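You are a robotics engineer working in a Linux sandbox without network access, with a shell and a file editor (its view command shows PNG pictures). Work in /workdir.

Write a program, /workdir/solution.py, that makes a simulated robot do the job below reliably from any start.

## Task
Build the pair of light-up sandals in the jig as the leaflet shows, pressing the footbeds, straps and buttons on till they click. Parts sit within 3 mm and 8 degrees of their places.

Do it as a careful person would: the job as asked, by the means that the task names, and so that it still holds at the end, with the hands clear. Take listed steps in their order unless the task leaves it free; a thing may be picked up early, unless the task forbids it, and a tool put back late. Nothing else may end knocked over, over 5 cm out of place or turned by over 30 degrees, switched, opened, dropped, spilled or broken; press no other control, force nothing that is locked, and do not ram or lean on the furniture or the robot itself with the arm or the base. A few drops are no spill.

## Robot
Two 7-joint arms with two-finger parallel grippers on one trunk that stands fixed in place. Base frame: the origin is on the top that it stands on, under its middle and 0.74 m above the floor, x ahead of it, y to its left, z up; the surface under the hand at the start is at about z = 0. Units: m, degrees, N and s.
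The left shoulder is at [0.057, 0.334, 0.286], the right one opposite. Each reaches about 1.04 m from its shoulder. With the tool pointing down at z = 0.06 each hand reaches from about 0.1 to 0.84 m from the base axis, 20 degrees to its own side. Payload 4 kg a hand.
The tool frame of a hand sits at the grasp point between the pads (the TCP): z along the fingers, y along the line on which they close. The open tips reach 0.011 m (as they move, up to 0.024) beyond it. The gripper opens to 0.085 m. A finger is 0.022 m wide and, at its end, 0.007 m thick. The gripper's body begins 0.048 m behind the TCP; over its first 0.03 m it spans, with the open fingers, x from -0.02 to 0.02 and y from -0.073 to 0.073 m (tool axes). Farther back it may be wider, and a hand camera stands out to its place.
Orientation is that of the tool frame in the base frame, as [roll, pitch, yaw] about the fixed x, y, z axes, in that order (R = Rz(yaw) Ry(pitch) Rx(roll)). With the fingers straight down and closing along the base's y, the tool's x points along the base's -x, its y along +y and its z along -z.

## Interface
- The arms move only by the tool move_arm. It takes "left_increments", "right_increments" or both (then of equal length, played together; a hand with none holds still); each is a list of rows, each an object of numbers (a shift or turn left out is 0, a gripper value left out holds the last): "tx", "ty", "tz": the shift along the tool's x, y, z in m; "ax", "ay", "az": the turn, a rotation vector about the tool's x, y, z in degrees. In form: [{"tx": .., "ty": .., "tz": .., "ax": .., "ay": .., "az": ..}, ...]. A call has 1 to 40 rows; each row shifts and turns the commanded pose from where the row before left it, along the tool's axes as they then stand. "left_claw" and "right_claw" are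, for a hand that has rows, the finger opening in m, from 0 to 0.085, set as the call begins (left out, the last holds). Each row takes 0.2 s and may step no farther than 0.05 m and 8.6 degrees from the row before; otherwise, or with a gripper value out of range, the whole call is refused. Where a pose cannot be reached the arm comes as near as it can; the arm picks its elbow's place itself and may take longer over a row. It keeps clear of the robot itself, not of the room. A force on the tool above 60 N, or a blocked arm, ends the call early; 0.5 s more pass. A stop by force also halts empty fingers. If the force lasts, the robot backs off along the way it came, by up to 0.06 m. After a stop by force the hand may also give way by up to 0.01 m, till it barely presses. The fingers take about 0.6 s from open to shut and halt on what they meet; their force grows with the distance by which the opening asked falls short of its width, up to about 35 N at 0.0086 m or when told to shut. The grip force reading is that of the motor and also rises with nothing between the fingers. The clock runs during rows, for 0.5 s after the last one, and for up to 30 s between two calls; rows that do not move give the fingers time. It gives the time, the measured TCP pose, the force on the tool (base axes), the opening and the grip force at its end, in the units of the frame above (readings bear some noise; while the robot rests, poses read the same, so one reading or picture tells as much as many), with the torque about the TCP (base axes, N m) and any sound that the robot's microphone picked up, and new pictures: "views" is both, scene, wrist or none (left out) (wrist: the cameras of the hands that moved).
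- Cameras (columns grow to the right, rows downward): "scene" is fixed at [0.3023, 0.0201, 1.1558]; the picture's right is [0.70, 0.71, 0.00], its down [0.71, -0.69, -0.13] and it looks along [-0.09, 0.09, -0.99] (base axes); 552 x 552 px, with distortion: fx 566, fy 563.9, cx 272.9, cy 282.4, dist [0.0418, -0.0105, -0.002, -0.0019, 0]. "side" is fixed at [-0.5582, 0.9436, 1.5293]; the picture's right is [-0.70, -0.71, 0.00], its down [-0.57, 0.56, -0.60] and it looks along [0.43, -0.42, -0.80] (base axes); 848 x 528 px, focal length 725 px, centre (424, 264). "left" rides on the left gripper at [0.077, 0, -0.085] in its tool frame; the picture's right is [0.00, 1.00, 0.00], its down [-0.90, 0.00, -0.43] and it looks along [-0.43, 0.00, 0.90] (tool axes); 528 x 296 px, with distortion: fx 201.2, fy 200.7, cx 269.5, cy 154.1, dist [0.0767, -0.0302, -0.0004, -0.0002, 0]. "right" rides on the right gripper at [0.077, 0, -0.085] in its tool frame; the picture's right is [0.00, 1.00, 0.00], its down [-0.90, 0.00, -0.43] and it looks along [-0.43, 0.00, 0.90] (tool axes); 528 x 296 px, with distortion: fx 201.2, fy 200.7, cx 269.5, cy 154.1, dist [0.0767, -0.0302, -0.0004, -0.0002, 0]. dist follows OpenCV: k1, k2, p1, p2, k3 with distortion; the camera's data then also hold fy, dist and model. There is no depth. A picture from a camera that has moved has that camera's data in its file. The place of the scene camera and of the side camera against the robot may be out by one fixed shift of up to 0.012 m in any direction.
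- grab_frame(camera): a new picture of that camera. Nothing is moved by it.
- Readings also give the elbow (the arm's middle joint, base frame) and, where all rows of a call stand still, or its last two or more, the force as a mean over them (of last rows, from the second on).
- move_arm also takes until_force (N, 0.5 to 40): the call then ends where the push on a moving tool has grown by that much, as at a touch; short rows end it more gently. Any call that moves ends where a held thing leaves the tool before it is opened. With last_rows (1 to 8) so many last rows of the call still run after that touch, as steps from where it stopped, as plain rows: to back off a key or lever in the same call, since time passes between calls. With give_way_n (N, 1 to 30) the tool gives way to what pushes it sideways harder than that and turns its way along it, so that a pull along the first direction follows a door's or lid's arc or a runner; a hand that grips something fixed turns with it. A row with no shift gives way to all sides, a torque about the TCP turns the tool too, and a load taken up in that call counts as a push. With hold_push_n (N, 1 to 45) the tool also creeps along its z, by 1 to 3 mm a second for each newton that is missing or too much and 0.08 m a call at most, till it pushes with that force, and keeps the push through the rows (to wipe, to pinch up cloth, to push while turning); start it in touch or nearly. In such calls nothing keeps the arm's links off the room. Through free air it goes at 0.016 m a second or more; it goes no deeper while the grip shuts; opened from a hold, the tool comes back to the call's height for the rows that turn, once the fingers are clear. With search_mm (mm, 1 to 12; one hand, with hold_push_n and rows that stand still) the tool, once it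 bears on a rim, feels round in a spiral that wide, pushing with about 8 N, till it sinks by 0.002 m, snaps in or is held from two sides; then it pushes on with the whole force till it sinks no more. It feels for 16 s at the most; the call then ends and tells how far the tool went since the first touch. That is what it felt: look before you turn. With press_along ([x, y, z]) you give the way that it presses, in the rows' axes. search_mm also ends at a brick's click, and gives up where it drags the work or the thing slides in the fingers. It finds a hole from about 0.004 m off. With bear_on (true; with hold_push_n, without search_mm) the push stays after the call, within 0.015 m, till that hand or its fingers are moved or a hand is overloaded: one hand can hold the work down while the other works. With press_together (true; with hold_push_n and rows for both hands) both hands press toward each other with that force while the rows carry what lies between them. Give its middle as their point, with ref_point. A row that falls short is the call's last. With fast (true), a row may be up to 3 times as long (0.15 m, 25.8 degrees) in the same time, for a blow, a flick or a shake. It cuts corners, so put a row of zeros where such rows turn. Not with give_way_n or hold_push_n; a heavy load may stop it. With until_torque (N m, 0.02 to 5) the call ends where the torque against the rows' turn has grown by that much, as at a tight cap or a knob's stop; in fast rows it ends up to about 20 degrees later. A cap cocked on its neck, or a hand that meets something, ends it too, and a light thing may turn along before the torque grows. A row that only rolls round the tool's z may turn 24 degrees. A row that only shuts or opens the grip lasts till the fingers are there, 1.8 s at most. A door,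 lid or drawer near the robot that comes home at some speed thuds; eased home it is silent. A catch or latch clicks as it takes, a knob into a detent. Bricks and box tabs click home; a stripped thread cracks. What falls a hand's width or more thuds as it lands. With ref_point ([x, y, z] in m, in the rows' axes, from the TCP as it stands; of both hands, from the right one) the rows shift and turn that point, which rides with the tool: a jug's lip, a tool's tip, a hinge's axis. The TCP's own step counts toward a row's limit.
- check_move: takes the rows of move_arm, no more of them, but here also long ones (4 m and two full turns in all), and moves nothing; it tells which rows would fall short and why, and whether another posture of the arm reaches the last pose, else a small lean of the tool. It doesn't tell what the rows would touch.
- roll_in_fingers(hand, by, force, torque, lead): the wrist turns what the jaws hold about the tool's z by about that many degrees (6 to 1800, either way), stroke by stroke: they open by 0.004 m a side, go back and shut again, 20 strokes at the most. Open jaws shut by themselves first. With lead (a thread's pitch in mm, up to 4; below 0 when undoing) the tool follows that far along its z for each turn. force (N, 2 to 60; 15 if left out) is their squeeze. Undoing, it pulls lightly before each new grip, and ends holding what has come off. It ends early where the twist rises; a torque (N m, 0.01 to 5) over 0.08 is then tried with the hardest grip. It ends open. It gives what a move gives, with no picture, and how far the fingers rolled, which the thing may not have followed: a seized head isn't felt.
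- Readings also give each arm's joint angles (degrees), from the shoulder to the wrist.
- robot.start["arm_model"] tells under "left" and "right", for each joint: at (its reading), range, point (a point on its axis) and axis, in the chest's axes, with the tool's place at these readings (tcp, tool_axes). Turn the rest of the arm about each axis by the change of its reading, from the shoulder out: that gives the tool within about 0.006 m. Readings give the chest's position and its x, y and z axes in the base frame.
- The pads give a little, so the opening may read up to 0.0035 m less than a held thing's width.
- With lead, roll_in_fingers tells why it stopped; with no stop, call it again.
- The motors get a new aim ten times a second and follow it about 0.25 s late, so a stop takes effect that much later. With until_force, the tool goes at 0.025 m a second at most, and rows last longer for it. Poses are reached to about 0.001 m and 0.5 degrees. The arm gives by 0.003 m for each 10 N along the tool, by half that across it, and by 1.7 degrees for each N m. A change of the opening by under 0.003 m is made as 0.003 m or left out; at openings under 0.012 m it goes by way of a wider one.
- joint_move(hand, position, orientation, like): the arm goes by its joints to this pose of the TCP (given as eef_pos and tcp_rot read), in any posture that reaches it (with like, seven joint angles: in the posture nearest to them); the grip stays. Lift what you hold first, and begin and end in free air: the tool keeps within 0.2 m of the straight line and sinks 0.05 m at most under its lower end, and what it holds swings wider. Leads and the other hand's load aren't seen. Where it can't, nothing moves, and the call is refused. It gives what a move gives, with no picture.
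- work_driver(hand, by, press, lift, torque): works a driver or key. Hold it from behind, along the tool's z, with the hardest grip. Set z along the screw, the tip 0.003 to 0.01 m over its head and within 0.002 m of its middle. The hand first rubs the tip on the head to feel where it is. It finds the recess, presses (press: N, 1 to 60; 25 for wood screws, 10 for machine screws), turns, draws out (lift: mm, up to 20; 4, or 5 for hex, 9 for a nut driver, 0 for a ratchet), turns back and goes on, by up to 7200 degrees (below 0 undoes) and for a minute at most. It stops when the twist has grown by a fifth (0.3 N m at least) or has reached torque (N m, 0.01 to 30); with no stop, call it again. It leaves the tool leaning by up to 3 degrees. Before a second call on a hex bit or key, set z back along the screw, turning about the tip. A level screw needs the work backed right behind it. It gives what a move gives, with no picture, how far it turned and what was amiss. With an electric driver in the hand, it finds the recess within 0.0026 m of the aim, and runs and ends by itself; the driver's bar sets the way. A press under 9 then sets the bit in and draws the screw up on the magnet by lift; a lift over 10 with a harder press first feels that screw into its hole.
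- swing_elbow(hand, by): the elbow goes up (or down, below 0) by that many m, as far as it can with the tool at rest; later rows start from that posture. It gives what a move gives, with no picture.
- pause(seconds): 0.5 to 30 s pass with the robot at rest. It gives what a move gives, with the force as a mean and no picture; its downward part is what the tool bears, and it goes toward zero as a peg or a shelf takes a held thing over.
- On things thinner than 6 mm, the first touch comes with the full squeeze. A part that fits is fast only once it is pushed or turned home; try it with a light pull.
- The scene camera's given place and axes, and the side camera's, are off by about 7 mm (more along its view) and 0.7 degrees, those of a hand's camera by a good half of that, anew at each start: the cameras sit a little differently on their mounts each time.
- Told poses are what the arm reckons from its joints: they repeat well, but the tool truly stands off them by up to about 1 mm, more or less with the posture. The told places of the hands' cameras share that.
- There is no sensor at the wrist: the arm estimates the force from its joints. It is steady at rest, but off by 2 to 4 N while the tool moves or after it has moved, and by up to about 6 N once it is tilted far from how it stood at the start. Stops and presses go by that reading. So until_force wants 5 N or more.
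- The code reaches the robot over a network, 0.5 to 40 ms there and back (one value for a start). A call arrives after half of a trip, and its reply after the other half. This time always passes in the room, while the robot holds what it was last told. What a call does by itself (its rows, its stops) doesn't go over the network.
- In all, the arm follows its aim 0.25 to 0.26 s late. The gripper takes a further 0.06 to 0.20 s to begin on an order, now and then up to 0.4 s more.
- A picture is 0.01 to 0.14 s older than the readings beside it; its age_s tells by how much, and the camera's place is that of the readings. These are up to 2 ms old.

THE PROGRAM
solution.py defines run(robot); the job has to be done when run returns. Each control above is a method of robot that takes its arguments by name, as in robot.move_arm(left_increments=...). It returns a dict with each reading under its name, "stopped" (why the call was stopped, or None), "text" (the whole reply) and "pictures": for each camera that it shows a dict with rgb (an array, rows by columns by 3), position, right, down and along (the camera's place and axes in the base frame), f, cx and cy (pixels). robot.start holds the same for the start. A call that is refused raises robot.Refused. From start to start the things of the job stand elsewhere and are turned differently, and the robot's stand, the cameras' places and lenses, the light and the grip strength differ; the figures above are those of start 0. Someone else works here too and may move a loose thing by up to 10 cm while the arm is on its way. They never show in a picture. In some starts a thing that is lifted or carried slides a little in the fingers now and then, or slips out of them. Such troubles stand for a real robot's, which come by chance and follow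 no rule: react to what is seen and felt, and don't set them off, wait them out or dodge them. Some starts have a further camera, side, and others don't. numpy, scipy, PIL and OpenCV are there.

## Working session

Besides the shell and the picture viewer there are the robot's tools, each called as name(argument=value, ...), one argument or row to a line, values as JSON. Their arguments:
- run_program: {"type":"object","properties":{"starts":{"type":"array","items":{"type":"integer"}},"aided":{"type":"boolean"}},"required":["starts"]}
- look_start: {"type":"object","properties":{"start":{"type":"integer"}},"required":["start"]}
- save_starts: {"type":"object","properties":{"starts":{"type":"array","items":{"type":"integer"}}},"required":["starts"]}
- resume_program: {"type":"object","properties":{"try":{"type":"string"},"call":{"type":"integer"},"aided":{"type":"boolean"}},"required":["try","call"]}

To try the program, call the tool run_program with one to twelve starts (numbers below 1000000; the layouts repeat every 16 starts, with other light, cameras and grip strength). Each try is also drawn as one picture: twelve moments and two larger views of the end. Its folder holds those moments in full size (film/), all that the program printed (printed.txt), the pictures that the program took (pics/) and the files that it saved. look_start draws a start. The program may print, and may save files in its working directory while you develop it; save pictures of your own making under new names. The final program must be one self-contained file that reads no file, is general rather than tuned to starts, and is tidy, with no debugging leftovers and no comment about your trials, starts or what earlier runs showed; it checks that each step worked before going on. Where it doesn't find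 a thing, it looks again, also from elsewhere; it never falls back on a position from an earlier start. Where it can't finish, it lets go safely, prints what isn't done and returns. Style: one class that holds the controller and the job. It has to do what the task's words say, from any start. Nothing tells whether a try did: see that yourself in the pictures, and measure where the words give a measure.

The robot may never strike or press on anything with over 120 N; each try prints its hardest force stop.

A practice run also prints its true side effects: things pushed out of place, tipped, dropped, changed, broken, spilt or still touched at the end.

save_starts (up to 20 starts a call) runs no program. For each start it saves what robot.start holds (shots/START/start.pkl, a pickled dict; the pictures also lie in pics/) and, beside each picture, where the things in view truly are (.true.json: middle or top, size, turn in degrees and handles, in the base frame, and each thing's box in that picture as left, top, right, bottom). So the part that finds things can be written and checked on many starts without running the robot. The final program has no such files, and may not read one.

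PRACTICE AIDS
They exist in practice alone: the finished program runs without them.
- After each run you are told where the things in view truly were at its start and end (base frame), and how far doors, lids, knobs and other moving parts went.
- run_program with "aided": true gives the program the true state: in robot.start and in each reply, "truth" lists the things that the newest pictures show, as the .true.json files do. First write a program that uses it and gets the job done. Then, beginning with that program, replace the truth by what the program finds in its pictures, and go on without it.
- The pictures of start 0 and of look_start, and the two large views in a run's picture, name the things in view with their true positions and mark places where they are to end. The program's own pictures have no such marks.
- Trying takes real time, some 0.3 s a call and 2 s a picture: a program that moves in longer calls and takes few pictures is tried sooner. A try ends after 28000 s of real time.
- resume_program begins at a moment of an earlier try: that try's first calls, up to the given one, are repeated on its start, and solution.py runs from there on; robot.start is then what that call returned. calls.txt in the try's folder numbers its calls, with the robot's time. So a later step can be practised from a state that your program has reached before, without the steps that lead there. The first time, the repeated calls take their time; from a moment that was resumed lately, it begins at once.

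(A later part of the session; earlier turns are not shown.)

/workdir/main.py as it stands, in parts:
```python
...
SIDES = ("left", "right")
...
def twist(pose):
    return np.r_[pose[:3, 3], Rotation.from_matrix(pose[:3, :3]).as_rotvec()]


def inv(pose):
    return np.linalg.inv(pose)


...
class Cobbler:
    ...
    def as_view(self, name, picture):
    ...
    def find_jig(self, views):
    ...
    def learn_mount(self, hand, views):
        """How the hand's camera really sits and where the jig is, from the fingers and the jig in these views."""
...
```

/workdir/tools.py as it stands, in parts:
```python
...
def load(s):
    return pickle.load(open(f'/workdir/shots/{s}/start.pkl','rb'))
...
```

View /workdir/tmp/a.png

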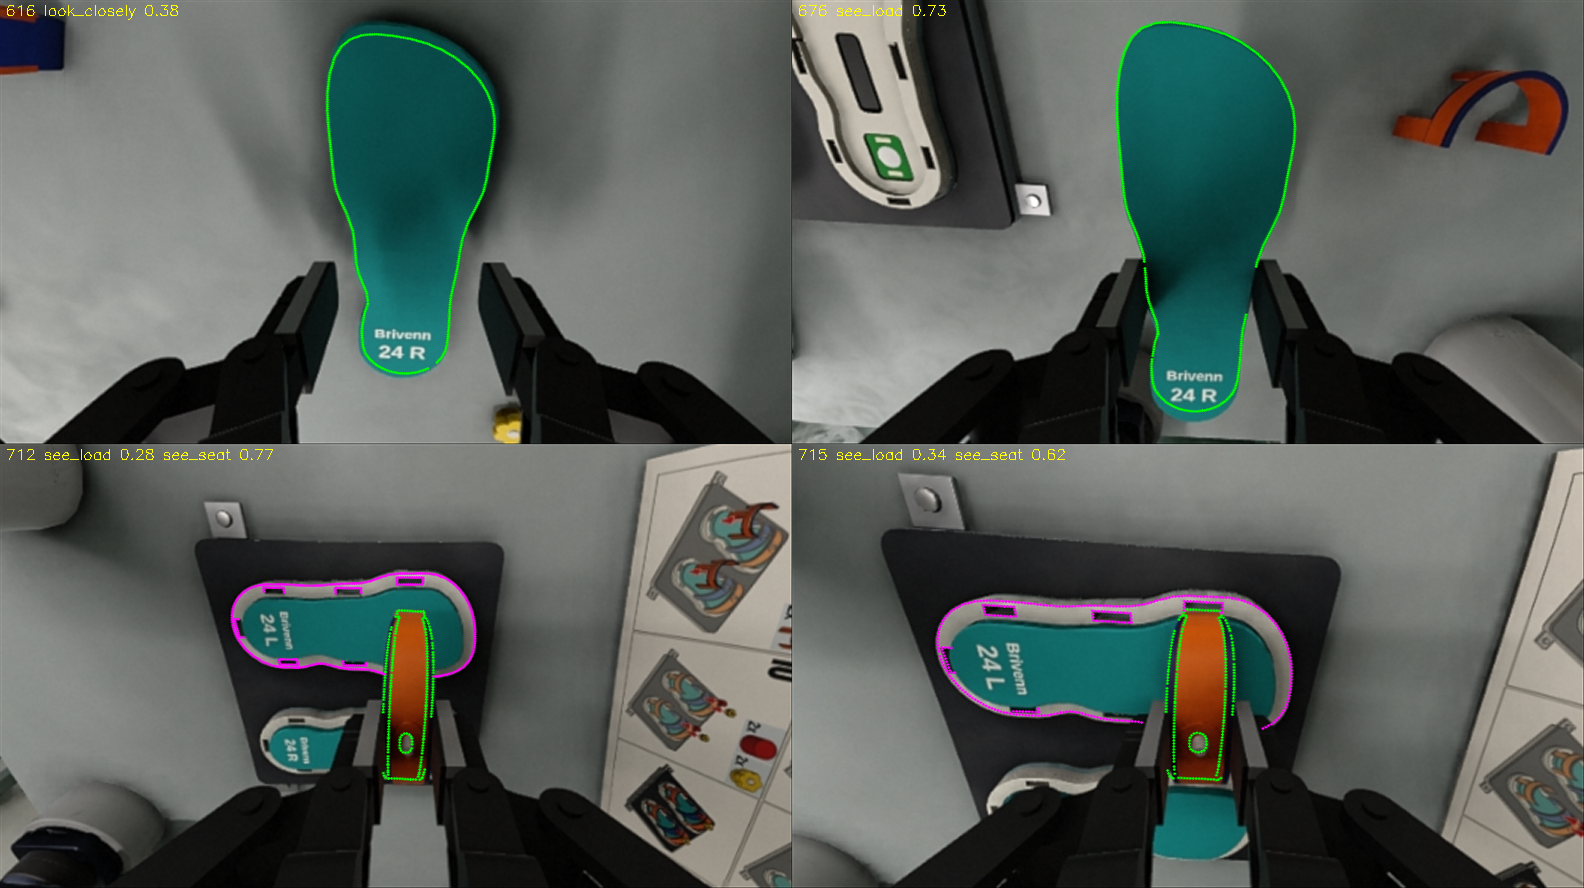

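```bash
cd /workdir; cat > tmp/cal.py <<'E'
import sys,dev,main,numpy as np,types,glob,pickle,time,itertools
from main import *
from multiprocessing import Pool
def head(d):
    out=[]
    with open(d+'/log.pkl','rb') as f:
        for i in range(45): out.append(pickle.load(f))
    return out
def one(d):
    L=head(d); c=Cobbler(types.SimpleNamespace(start=L[0][2],Refused=KeyError)); told=dict(c.mount); V={'left':[],'right':[]}
    c.find_jig([c.as_view(n,p) for n,p in L[0][2]['pictures'].items()])
    for n,kw,out in L[1:]:
        if isinstance(out,str): continue
        if 'left_eef_pos' in out: c.reading=out
        if n=='grab_frame' and kw['camera'] in V:
            v=c.as_view(kw['camera'],out['pictures'][kw['camera']])
            if len(V['right'])<3 and abs(v['camera'][2,3]-0.24)<0.06 and len(V[kw['camera']])<3: V[kw['camera']].append(v)
    s=d[5:]; J=[]
    for h in SIDES:
        q,m,j=c.learn_mount(h,V[h]); e=twist(inv(told[h])@m); J.append(j)
        s+=' | %s n%d q%.2f %s %s'%(h[0],len(V[h]),q,(e[:3]*1e3).round(1),np.degrees(e[3:]).round(1))
    e=twist(inv(J[0])@J[1])
    return s+' | dj %s %.1f'%((e[:3]*1e3).round(1),np.degrees(e[5]))
if __name__=='__main__':
    for s in Pool(2).imap(one,sorted(sum((glob.glob(f'runs/{int(r):03d}_*') for r in sys.argv[1:]),[]))): print(s,flush=True)
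E
time ./py tmp/cal.py 25 20
```

```text
020_start34 | l n3 q0.90 [ 4.1  1.6 -1.4] [-0.3  0.6  0.1] | r n3 q0.91 [1.4 0.9 4. ] [ 0.2 -0.   0.2] | dj [1.5 0.3 0.4] -0.0
020_start35 | l n3 q0.93 [ 2.5 -0.3 -3.3] [-0.5  0.   0.3] | r n3 q0.90 [ 1.9 -0.8  2.1] [-0.   0.2 -0.1] | dj [0.1 1.1 1.1] -0.1
020_start36 | l n3 q0.89 [-0.5  1.4 -1.7] [ 0.  -0.1 -0.2] | r n3 q0.91 [1.6 1.5 4. ] [ 0.  -0.1 -0. ] | dj [0.5 0.2 0.2] 0.0
020_start37 | l n3 q0.84 [ 2.9 -1.8 -2.3] [-0.2 -0.3 -0.1] | r n3 q0.89 [ 0.6  1.1 -3.7] [0.1 0.3 0.2] | dj [ 0.  -0.1  0.2] 0.3
020_start38 | l n3 q0.89 [ 4.2  1.4 -1.6] [ 0.3  0.4 -0.4] | r n3 q0.92 [-0.3  0.2  3.2] [-0.4 -0.1  0.1] | dj [-0.3  0.4  0.6] 0.1
020_start41 | l n3 q0.91 [-1.5 -2.6 -8.8] [ 0.  -0.   0.2] | r n3 q0.90 [1.5 3.  1.2] [ 0.1  0.2 -0.3] | dj [-0.3  0.2  0. ] -0.2
020_start42 | l n3 q0.92 [-3.6 -0.1  2.2] [0.3 0.  0.3] | r n3 q0.93 [-2.2 -2.9  0.2] [-0.1  0.2 -0. ] | dj [-0.3  0.3  0.1] -0.2
020_start43 | l n3 q0.91 [-0.4 -0.1 -5.4] [0.1 0.  0.1] | r n3 q0.91 [-0.7  2.5  5.4] [ 0.1 -0.1  0.9] | dj [-0.1 -0.3  0.2] -0.1
020_start44 | l n3 q0.90 [-0.   1.7 -0.9] [ 0.3 -0.4  0.3] | r n3 q0.90 [ 1.7  2.7 -4.9] [-0.2  0.2  0.1] | dj [-0.4 -0.6 -0.9] -0.2
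020_start45 | l n3 q0.89 [-0.3  1.  12.9] [ 0.1  0.4 -0.2] | r n3 q0.91 [ 0.6  0.1 -1.3] [0.  0.5 0.1] | dj [-0.3 -0.5  0.1] 0.1
020_start49 | l n3 q0.85 [ 1.6  4.7 -4.3] [ 0.1 -0.4 -0. ] | r n3 q0.90 [ 2.4 -1.5 -2.9] [ 0.  -0.1 -0.3] | dj [-0.3  0.  -0.1] -0.0
020_start55 | l n3 q0.88 [-3.7  5.9 -6.1] [ 0.2 -0.2  0.1] | r n3 q0.91 [-2.2 -3.9 -5.9] [-0.2  0.1  0. ] | dj [ 0.5 -0.1  0.4] -0.1
025_start47 | l n3 q0.67 [1.9 0.7 9.7] [-1.7 -1.6  2.6] | r n3 q0.91 [-1.1 -0.1 -3.9] [0.3 0.5 0.3] | dj [-0.1 -1.6 -0.4] 3.1
025_start50 | l n3 q0.88 [-2.9  2.3 -0.7] [-0.  -0.4 -0. ] | r n3 q0.89 [-2.9  4.   5. ] [-0.2 -0.1  0.1] | dj [0.  0.2 0.6] -0.0
025_start51 | l n3 q0.89 [-1.5 -1.5  8.1] [ 0.  -0.1  0.4] | r n3 q0.90 [-4.8  2.1 -2.9] [ 0.1  0.4 -0.2] | dj [ 0.6 -0.2  0.6] -0.0
025_start52 | l n3 q0.91 [0.5 3.  3.3] [-0.3  0.  -0.1] | r n3 q0.87 [-2.5  2.9 -0.7] [ 0.  -0.1  0.3] | dj [-1.1  0.1 -0.1] 0.2
025_start53 | l n3 q0.85 [1.4 1.  3. ] [ 0.5  0.1 -0.1] | r n3 q0.92 [ 0.4 -3.4  2.3] [-0.3 -0.3  0.1] | dj [0.1 0.1 0.3] 0.1
025_start54 | l n3 q0.90 [ 2.1 -1.9 -4.5] [-0.2 -0.   0.5] | r n3 q0.91 [-1.2  0.2 -5.5] [ 0.4 -0.   0.2] | dj [ 0.7 -0.6  0.1] -0.1
025_start56 | l n3 q0.91 [ 2.1  4.6 -2.1] [0.1 0.1 0.6] | r n3 q0.87 [ 0.8 -0.8  1. ] [-0.3 -0.2 -0.2] | dj [0.1 0.5 0.1] -0.1
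025_start58 | l n3 q0.91 [ 3.4  0.3 -3.7] [ 0.  -0.  -0.4] | r n3 q0.90 [ 0.5 -2.1 -5.5] [-0.2 -0.1  0. ] | dj [-0.2 -0.4  0.2] 0.0
025_start61 | l n3 q0.88 [ 2.1  2.1 -2.7] [ 0.2  0.3 -0.3] | r n3 q0.92 [-0.1 -0.4 -3.9] [-0.   0.3  0.2] | dj [ 1.2 -0.9 -0.1] -0.2
025_start65 | l n3 q0.88 [ 1.9 -0.8  4.1] [0.2 0.1 0.2] | r n3 q0.86 [-1.6  1.7 -7. ] [-0.1  0.6 -0.1] | dj [-0.6 -0.2  0.2] 0.1
real	1m9.464s
user	2m9.754s
sys	0m7.543s
```

```bash
cd /workdir; ls; wc -l src/* main.py
```

```text
__pycache__
build.py
collect.py
dev.py
ed.py
fv.py
harness.py
main.py
old
pics
py
rect.py
rl.py
runs
shots
sim.py
so.py
solution.py
src
st.py
start0
t3.py
t4.py
t6.py
t7.py
t8.py
t9.py
tmp
tools.py
wrap_drop.py
wrap_normal.py
   392 src/1_head.py
    29 src/2_class.py
   276 src/3_motion.py
   203 src/4_vision.py
   445 src/5_find.py
   333 src/6_pick.py
   180 src/7_place.py
     3 src/9_end.py
  1861 main.py
  3722 total
```

```bash
cd /workdir; cat src/1_head.py src/2_class.py
```

```text
"""Builds the pair of light-up sandals in the jig, in the order of the leaflet.

Poses are 4x4 matrices in metres; the parts' models are written in millimetres. The jig's and the
parts' frames have x to the wearer's right, y toward the toes and z up from their underside.
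"""
import itertools
import math

import cv2
import numpy as np
from scipy.interpolate import CubicSpline
from scipy.spatial import cKDTree
from scipy.spatial.transform import Rotation

SIDES = ("left", "right")
X, Y, Z = np.eye(3)
STEPS = ("{} outsole", "light module", "arch shank", "ball cushion", "{} footbed", "toe strap", "instep strap",
         "heel strap", "round button", "flower button")
OPEN = 0.085
STIFFNESS = 2500.0  # N/m along the tool
PAD_STIFFNESS = 25000.0
TRAVEL_FLOOR = 0.105  # above everything on the bench and in the jig
LIFT = 0.11
MARGIN = 0.003  # between each open finger and the part
LEAST_STROKE = 0.0032  # of the fingers
SQUEEZE = 0.011  # by which the opening asked for falls short of the part
LEANS = (-38, 56)  # how far the hand can lean with its finger tips at the bench
CAMERA = np.array([[0.0, -0.9028, -0.43, 0.0768], [1.0, 0.0, 0.0, 0.0], [0.0, -0.43, 0.9028, -0.0845], [0, 0, 0, 1]])

# Hue and half its range in degrees, least saturation.
PAINTS = {"red": (2, 9, 0.5), "orange": (17, 14, 0.55), "yellow": (46, 11, 0.5), "green": (124, 22, 0.35),
          "teal": (181, 16, 0.45), "blue": (232, 26, 0.3), "pink": (339, 14, 0.3), "brown": (31, 9, 0.4)}
LABELS = ["none", "dark", "light", "hidden", *PAINTS]
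HIDDEN = LABELS.index("hidden")
TINTS = np.float32([0 * Z, Z, 0 * Z, 0 * Z] + [(math.cos(math.radians(hue)), math.sin(math.radians(hue)), 0)
                                               for hue, _, _ in PAINTS.values()])
# The range of hues and the least saturation by which parts are first noticed, and the score that they must reach.
FAMILIES = {"brown": (23, 40, 0.33, 0.55), "warm": (205, 27, 0.18, 0.38), "yellow": (38, 70, 0.35, 0.4),
            "green": (95, 155, 0.2, 0.3), "teal": (165, 200, 0.35, 0.5), "dark": (0, 0, 0, 0.62)}

SOLE = np.array([
    (3.0, -87.7), (15.2, -83.9), (25.2, -75.1), (30.5, -63.1), (31.3, -50.3), (31.0, -38.1), (30.6, -26.1),
    (31.8, -12.6), (32.3, 0.2), (33.9, 12.1), (38.3, 25.8), (38.9, 39.0), (39.0, 51.2), (35.9, 63.3), (28.2, 73.7),
    (18.0, 81.0), (6.3, 85.6), (-6.0, 87.6), (-18.5, 87.4), (-29.9, 81.8), (-36.7, 70.2), (-39.1, 56.7), (-39.2, 44.2),
    (-39.0, 30.7), (-36.9, 20.0), (-32.9, 7.3), (-32.4, -8.0), (-29.8, -20.1), (-27.7, -30.7), (-30.8, -41.9),
    (-31.4, -54.1), (-29.7, -66.9), (-21.7, -79.1), (-9.8, -86.3), (3.0, -87.7)])
NEST_X = {"left": -53.36, "right": 53.36}
NEST_FLOOR, JIG_TOP, JIG_HALF = 10.6, 15.0, (110.0, 105.0)
SOLE_TOP, BED_FLOOR = 17.9, 14.0
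LEAFLET_TILT = 60


# ---------------------------------------------------------------- geometry

def turn(axis, degrees):
    return Rotation.from_rotvec(np.multiply.outer(np.radians(degrees), axis)).as_matrix()


def frame(place=(0, 0, 0), rot=None, yaw=0.0):
    pose = np.eye(4)
    pose[:3, :3], pose[:3, 3] = turn(Z, yaw) if rot is None else rot, place
    return pose


def nudge(delta):
    return frame(delta[:3], Rotation.from_rotvec(delta[3:]).as_matrix())


def twist(pose):
    return np.r_[pose[:3, 3], Rotation.from_matrix(pose[:3, :3]).as_rotvec()]


def inv(pose):
    return np.linalg.inv(pose)


def raised(pose, by):
    return frame(by * Z) @ pose


def carry(pose, points):
    return points @ pose[:3, :3].T + pose[:3, 3]


def twins(kind, pose):
    """All the poses in which a part of this kind lies as it does in the given one."""
    return [pose @ frame(yaw=yaw) for yaw in range(0, 360, kind["period"])]


def heading(pose):
    return math.degrees(math.atan2(pose[1, 0], pose[0, 0]))


def down(yaw, lean=0.0):
    """Tool pointing down with its camera looking along yaw; leaning forward lifts the camera."""
    return turn(Z, yaw) @ np.diag([-1.0, 1.0, -1.0]) @ turn(Y, lean)


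def wrap(degrees, period=360.0):
    return (degrees + period / 2) % period - period / 2


def length(v):
    return np.sqrt(np.einsum("...i,...i", v, v))


def unit(v):
    return v / np.maximum(length(v), 1e-12)[..., None]


def segment_distance(points, a, b):
    t = np.clip(((points - a) * np.subtract(b, a)).sum(-1) / (np.subtract(b, a) ** 2).sum(-1), 0, 1)
    return length(points - a - t[..., None] * np.subtract(b, a))


def best_of(results):
    return max(results, key=lambda result: result[0])


def middle_of(image):
    moments = cv2.moments(image)
    return np.array([moments["m10"], moments["m01"]]) / moments["m00"]


def tip_reach(opening):
    """How far the finger tips stand beyond the TCP at this opening."""
    return np.sqrt(0.0575 ** 2 - (opening / 2 - 0.0055) ** 2) - 0.0333


def tip_height(tool, width):
    """Height of the lowest point of the round finger tips as they straddle something of this width."""
    corners = itertools.product((-0.0063, 0.0063), np.multiply((-1, 1), width / 2 + MARGIN + 0.008), [tip_reach(width)])
    return carry(tool, np.array(list(corners)) - 0.0047 * Z)[:, 2].min() - 0.0047


def upright_lean(grip):
    """The lean of the hand at which a part in this grip stands upright."""
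    return math.degrees(math.atan2(grip[0, 2], -grip[2, 2]))


def middle(kind, pose):
    return carry(pose, kind["middle"])


def is_small(kind):
    return np.ptp(kind["model"]["dots"]) < 0.045


def on_bench(pose):
    return pose[2, 2] > 0.9999 and abs(pose[2, 3]) < 0.001


# ---------------------------------------------------------------- models

def circle(radius, count=24):
    angle = np.arange(count) * 2 * np.pi / count
    return np.c_[np.cos(angle), np.sin(angle)] * np.reshape(radius, (-1, 1))


def oblong(width, depth, corner=0.0):
    """Counter-clockwise outline of a rectangle with round corners."""
    angle = np.radians(np.add.outer([0, 90, 180, 270], [0, 30, 60, 90] if corner else [45]).ravel())
    signs = np.repeat([[1, 1], [-1, 1], [-1, -1], [1, -1]], len(angle) // 4, axis=0)
    return signs * (np.array([width, depth]) / 2 - corner) + corner * np.c_[np.cos(angle), np.sin(angle)]


def grown(outline, by):
    sides = unit(np.roll(outline, -1, 0) - outline)
    along = unit(sides + np.roll(sides, 1, 0))
    return outline + by * np.c_[along[:, 1], -along[:, 0]] / (along * sides).sum(1, keepdims=True)


def level(outline, z):
    return np.c_[outline, np.full(len(outline), z)]


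def skin(rings, labels):
    """Faces between successive counter-clockwise rings; labels is broadcast over (ring, corner)."""
    rings = np.array(rings)
    turned = np.roll(rings, -1, axis=1)
    quads = np.stack([rings[:-1], turned[:-1], turned[1:], rings[1:]], 2)
    codes = np.vectorize(LABELS.index)(np.broadcast_to(labels, quads.shape[:2]))
    return quads.reshape(-1, 4, 3), codes.ravel()


def prism(outline, low, high, label, bevel=0.0, spine=None):
    """Upright prism; its ends are fanned out from the spine, by default from the middle."""
    spine = np.tile(outline.mean(0), (len(outline), 1)) if spine is None else spine
    rings = [level(spine, low), level(outline, low), level(outline, high - bevel)]
    rings += [level(grown(outline, -bevel), high)] if bevel else []
    return skin(rings + [level(spine, high)], label)


def shape(solids, rims=()):
    """A model: solids with labelled faces, and rims that have the darker side on their left."""
    quads, labels = (np.concatenate(column) for column in zip(*solids))
    keys = [tuple(corner) for corner in np.round(quads.reshape(-1, 3) * 1000).astype(int)]
    ends = [keys[i - i % 4 + (i + 1) % 4] for i in range(len(keys))]
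    owner = {pair: i // 4 for i, pair in enumerate(zip(keys, ends))}
    twins = np.array([owner.get(pair, i // 4) for i, pair in enumerate(zip(ends, keys))]).reshape(-1, 4)
    lines = np.concatenate([np.stack([rim, np.roll(rim, -1, 0)], 1) for rim in rims] + [np.zeros((0, 2, 3))])
    edges = np.concatenate([np.stack([quads, np.roll(quads, -1, 1)], 2).reshape(-1, 2, 3), lines])
    dots = (edges[:, :1] + np.linspace(0, 1, 12)[:, None] * np.diff(edges, axis=1)).reshape(-1, 3)
    dots = dots[np.unique(np.round(dots / 2.5), axis=0, return_index=True)[1]]
    return dict(quads=quads / 1000, labels=labels, twins=twins, rims=lines / 1000, dots=dots / 1000)


def squashed(model, grip, share):
    """The model as it looks in this grip when the fingers have squeezed it to a share of its width."""
    squeeze = inv(grip) @ np.diag([1, share, 1, 1]) @ grip
    return dict(model, **{key: carry(squeeze, model[key]) for key in ("quads", "rims", "dots")})


def sole_outline(side, by=0.0):
    points = CubicSpline(np.arange(len(SOLE)), SOLE, bc_type="periodic")(np.arange(0, len(SOLE) - 1, 0.5))
    points = grown(points, by)
    return points if side == "right" else points[::-1] * [-1, 1]


def sole_spine(outline):
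    return np.c_[np.zeros(len(outline)), outline[:, 1].clip(-55, 50)]


def jig_shape():
    solids = []
    for side, x in NEST_X.items():
        rim = sole_outline(side, 0.64)
        rings = [level(grown(rim, 8), JIG_TOP), level(rim, JIG_TOP), level(rim, NEST_FLOOR),
                 level(sole_spine(rim), NEST_FLOOR)]
        solids.append(skin(np.array(rings) + [x, 0, 0], [["dark"], ["dark"], ["light"]]))
    plate = np.stack(np.meshgrid(np.linspace(-1, 1, 60), np.linspace(-1, 1, 60)), -1).reshape(-1, 2)
    plate = level(plate[abs(plate).max(1) > 0.9] * JIG_HALF, JIG_TOP)
    lugs = [level(oblong(16, 24, 6) + [x, -85], 10) for x in (-118, 118)]
    return dict(shape(solids), dots=np.vstack([plate, *lugs]) / 1000,
                plate=shape([prism(oblong(*np.multiply(JIG_HALF, 2), 6), 0, JIG_TOP, "dark")]))


def pockets():
    """Outlines of the light's, the shank's and the cushion's pocket."""
    return [oblong(21.4, 28.4, 3) + [0, -56.6], oblong(13.3, 39.4, 3) + [0, -11.1], circle(17.77, 32) + [0, 41.5]]


def outsole_shape(side, filled=0):
    """The outsole's rims, without those of the pockets that are filled."""
    slots = [oblong(13.6, 4.6) + [0, -83.2]]
    for x, y, span in ((34.14, 39.4, 17.6), (27.1, -3.0, 17.6), (26.7, -53.6, 13.6)):
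        slots += [oblong(4.6, span) + [sign * x, y] for sign in (-1, 1)]
    rims = [level(pocket, BED_FLOOR) for pocket in pockets()[filled:]] + [level(slot, SOLE_TOP) for slot in slots]
    outline = sole_outline(side)
    return shape([prism(outline, 0, BED_FLOOR - 0.5, "hidden", spine=sole_spine(outline))],
                 rims + [level(outline[::-1], SOLE_TOP)])


def outsole_colours(side):
    """What shows of the outsole's brown layer: its underside and the floors of its pockets."""
    outline = sole_outline(side)
    return shape([skin([level(sole_spine(outline), 0), level(outline, 0)], "brown"),
                  *(prism(grown(pocket, -2), 9, 10, "brown") for pocket in pockets())])


def footbed_shape(side):
    outline = sole_outline(side, -9.45)
    return shape([prism(outline, 0, 9.65, "teal", 0.8, sole_spine(outline))])


def bow(half_span, foot, knee, crown, power):
    """Points and outward normals of an arch on two straight legs, from its right foot to its left."""
    angle = np.linspace(0, np.pi, 19)
    x, rise = np.sign(np.cos(angle)) * abs(np.cos(angle)) ** power, abs(np.sin(angle)) ** power
    points = np.vstack([[half_span, foot], np.c_[half_span * x, knee + (crown - knee) * rise], [-half_span, foot]])
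    along = unit(np.gradient(points, axis=0))
    along[:2], along[-2:] = (0, 1), (0, -1)
    return points, np.c_[along[:, 1], -along[:, 0]]


def band(path, outward, wide, widths, bead, body, trim):
    """A strap along a path, with a piping of radius `bead` on both edges."""
    angle = np.radians([-40, 0, 45, 90, 135, 180, 220])
    rings = []
    for point, out, width in zip(path, outward, widths):
        half = np.c_[bead * np.cos(angle), width / 2 - bead + bead * np.sin(angle)]
        half[[0, -1], 0] = 1.62, -1.62
        section = np.vstack([half, -half])
        rings.append(point + section[:, :1] * out + section[:, 1:] * wide)
    return skin([np.tile(path[0], (14, 1)), *rings, np.tile(path[-1], (14, 1))], ([trim] * 6 + [body]) * 2)


def arch_shape(half_span, crown, boss, stud, body, trim):
    points, outward = bow(half_span, 10.2, 17.2, crown, 0.85)
    widths = 19.2 + 4.7 * (points[:, 1] - 10.2) / (crown - 10.2)
    return shape([band(np.insert(points, 1, 0, 1), np.insert(outward, 1, 0, 1), Y, widths, 1.9, body, trim),
                  prism(circle(7.5, 16), crown, boss, body), prism(circle(3.05, 16), boss, stud, "light", 1.0),
                  *(prism(oblong(3.2, 15.9) + [x, 0], 0, 10.2, body) for x in (-half_span, half_span))])


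def heel_shape():
    points, outward = bow(26.72, -18.8, -10.1, 17.0, 1.0)
    legs = [oblong(3.2, 12.1) + [x, 12.75] for x in (-26.72, 26.72)] + [oblong(12.1, 3.2) + [0, -17]]
    return shape([band(level(-points, 37.6), level(outward, 0), Z, np.full(len(points), 20.2), 1.1, "orange", "blue"),
                  *(prism(leg, 0, 29.5, "orange") for leg in legs)])


def light_shape():
    marks = [circle(6.5), oblong(9, 3.4) + [0, 10.1], oblong(9, 3.4) - [0, 10.1]]
    return shape([prism(oblong(20, 27, 3.1), 0, 8.55, "green", 0.7), prism(circle(6.5), 8.55, 8.7, "light")],
                 [level(mark[::-1], 8.7) for mark in marks])


def flower_shape():
    angle = np.radians(wrap(np.arange(48) * 7.5, 60))
    petals = circle(6.35 * np.cos(angle) + np.sqrt(4.66 ** 2 - (6.35 * np.sin(angle)) ** 2), 48)
    return shape([prism(petals, 5.3, 9.5, "yellow"), prism(circle(7.5), 0, 5.3, "yellow"),
                  prism(circle(3.5), 9.5, 10, "light")])


def leaflet_print():
    """How dark the leaflet's print is, against its mean, in squares of 5 mm from its lower left corner."""
    sheet = np.zeros((60, 84), np.float32)
    for row, column in itertools.product(range(3), range(4)):
        ink = 1.6 if (row, column) in ((2, 0), (0, 2), (0, 3)) else 1
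        cv2.ellipse(sheet, (11 + 21 * column, round(7.6 + 17.6 * row)), (8, 5), 0, 0, 360, ink, -1)
    sheet[2:15, 67:81], sheet[54:58, 2:62] = 1.6, 0.6
    return sheet - sheet.mean()


def finger_shape(opening):
    """The two pads in the tool's frame, with the links behind them."""
    half, tip = 500 * opening + 0.35, 1000 * tip_reach(opening) - 0.9
    solids = []
    for sign in (-1, 1):
        inner, outer = sorted([sign * half, sign * (half + 7.7)])
        quads, labels = prism(oblong(21.9, 37, 4.7) + [0, tip - 18.5], inner, outer, "dark")
        solids += [(quads[..., [0, 2, 1]] * [1, -1, 1], labels),
                   prism(oblong(28, 40) + [0, sign * (half + 20)], -70, tip - 33, "hidden"),
                   prism(oblong(18, 14) + [0, sign * (half + 12)], -40, tip - 14, "hidden")]
    return shape(solids)


def part_kinds():
    """What the program knows of each kind of part, by name.

    seat: its (y, z) on the outsole. entry, inside: how far above its seat it first meets the sandal, and is surely
    past the rim. period: the turn after which it looks the same. grip: where the finger tips are while they fit it.
    handles: the middles of the faces by which it can be fetched. force: how hard it is pushed home in the grip; inlays
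    get no push. top: (y, z) and opening of the finger tips to press on it or, for an inlay, on it and its rim."""
    def kind(model, family, seat, heights, period, grips, force, top, **more):
        grips = [(np.array(grip[:3]) / 1000, grip[3] / 1000, grip[4]) for grip in grips]
        paints = [LABELS[label] for label in set(model["labels"]) if LABELS[label] in PAINTS]
        ends = np.array([model["dots"].min(0), model["dots"].max(0)])
        return dict(model=model, colours=model, family=family, paints=paints, middle=ends.mean(0), period=period,
                    seat=np.array([0, *seat]) / 1000, entry=heights[0] / 1000, inside=heights[1] / 1000, grip=grips[0],
                    handles=grips[1:], force=force, clicks=force > 10, top=np.array(top) / 1000) | more

    def slab(outline, height, paint, bevel):
        return shape([prism(outline, 0, height, paint, bevel)])

    def arch(half_span, crown, boss, stud, body, trim, y):
        grips = [(0, 0, crown - 10.8, 23.8, 0), (0, 0, crown - 2.8, 23.8, 0), (0, 0, 18, 2 * half_span + 3.2, 90),
                 *((x, 0, 9, 3.6, 90) for x in (-half_span, half_span))]
        model = arch_shape(half_span, crown, boss, stud, body, trim)
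        return kind(model, "warm", (y, 7.9), (10, 3), 180, grips, 26, (0, stud, 0))

    heel_wall = [(*(turn(Z, angle) @ [0, -26, 37] + 10 * Y), 5.5, angle) for angle in range(-60, 61, 30)]
    kinds = {
        "light module": kind(light_shape(), "green", (-56.6, 5), (9, 6), 180,
                             [(0, 4, 4, 20, 90), (0, 0, 4.3, 20, 90), (0, 0, 4.3, 27, 0)], 0, (0, 9, 15)),
        "arch shank": kind(slab(oblong(12, 38, 2.7), 8.6, "dark", 1.4), "dark", (-11.1, 5), (9, 6), 180,
                           [(0, 0, 4, 12, 90), (0, 0, 4.3, 38, 0), *((0, y, 4.3, 12, 90) for y in (0, -12, 12))],
                           0, (0, 9, 6), reversible=True),
        "ball cushion": kind(slab(circle(17, 32), 8.6, "pink", 1.3), "warm", (41.5, 5), (9, 6), 30,
                             [(0, 0, 4, 34, 90), (0, 0, 4.3, 34, 90)], 0, (0, 9, 26), reversible=True),
        "toe strap": arch(34.15, 41.9, 44.3, 48.6, "orange", "blue", 39.4),
        "instep strap": arch(27.15, 52.8, 55.4, 59.5, "blue", "orange", -3),
        "heel strap": kind(heel_shape(), "warm", (-66.3, 7.9), (10, 3), 360,
                           [(0, 10, 28, 56.7, 90), (0, 11, 33, 56.7, 90), *heel_wall], 26, (4, 47.7, 45)),
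        "round button": kind(slab(circle(7.8), 10.4, "red", 0.6), "warm", (-3, 63.3), (4.1, 1.1), 30,
                             [(0, 0, 3, 15.6, 90), (0, 0, 5.2, 15.6, 90)], 26, (0, 10.4, 0), stud="instep strap"),
        "flower button": kind(flower_shape(), "yellow", (39.4, 52.2), (4.3, 1.3), 60,
                              [(0, 0, 3, 20.3, 0), (0, 0, 7.4, 20.3, 0), (0, 0, 7.4, 22, 90)],
                              26, (0, 10, 0), stud="toe strap")}
    for side in SIDES:
        kinds[side + " outsole"] = kind(
            outsole_shape(side), "brown", (0, 0), (JIG_TOP - NEST_FLOOR, 1.4), 360,
            [(0, -3, 8, 65.5, 90), (0, -3, 11, 65.5, 90), *((x, -11, 16, 25.5, 90) for x in (-19.5, 19.5))],
            4, (-3, SOLE_TOP, 52), paints=["brown"], colours=outsole_colours(side))
        kinds[side + " footbed"] = kind(
            footbed_shape(side), "teal", (0, BED_FLOOR), (SOLE_TOP - BED_FLOOR, 0.9), 360,
            [(0, -5, 4.8, 47, 90), (0, -5, 4.8, 47, 90), (0, 40, 4.8, 59, 90), (0, -50, 4.8, 44, 90)],
            26, (-5, 9.65, 0))
    return {name: dict(kind, name=name) for name, kind in kinds.items()}


class Cobbler:
    def __init__(self, robot):
        self.robot = robot
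        self.troubles = (RuntimeError, ArithmeticError, ValueError, robot.Refused)
        self.reading = robot.start
        self.random = np.random.default_rng(0)
        self.held = None
        self.straddle = OPEN
        self.clicked = False
        self.active = None
        self.arms = {hand: self.read_arm(hand) for hand in SIDES}
        self.aim = {hand: self.tool(hand) for hand in SIDES}
        self.resting = {hand: self.balls(hand, self.joints(hand)[None], OPEN) for hand in SIDES}
        self.mount = {hand: inv(self.aim[hand]) @ self.told_camera(robot.start["pictures"][hand]) for hand in SIDES}
        self.kinds = part_kinds()
        self.jig_model = jig_shape()
        self.jig = None
        self.leaflet = None
        self.loose = []
        self.sandals = {side: {} for side in SIDES}
        self.cells = np.array([(x, y, 0) for x in np.arange(-0.6, 0.61, 0.03) for y in np.arange(-0.33, 0.31, 0.03)])
        self.unseen = np.where((abs(self.cells[:, 0]) < 0.58) & (abs(self.cells[:, 1]) < 0.26), 1.0, 0.1)
        self.interest = np.ones(len(self.cells))
        self.last_place = None
        self.fallen = False
        self.doubted = 0 * Z  # the way up in which a part has turned out not to lie
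        self.shunned = []
        self.hindrance = None
```

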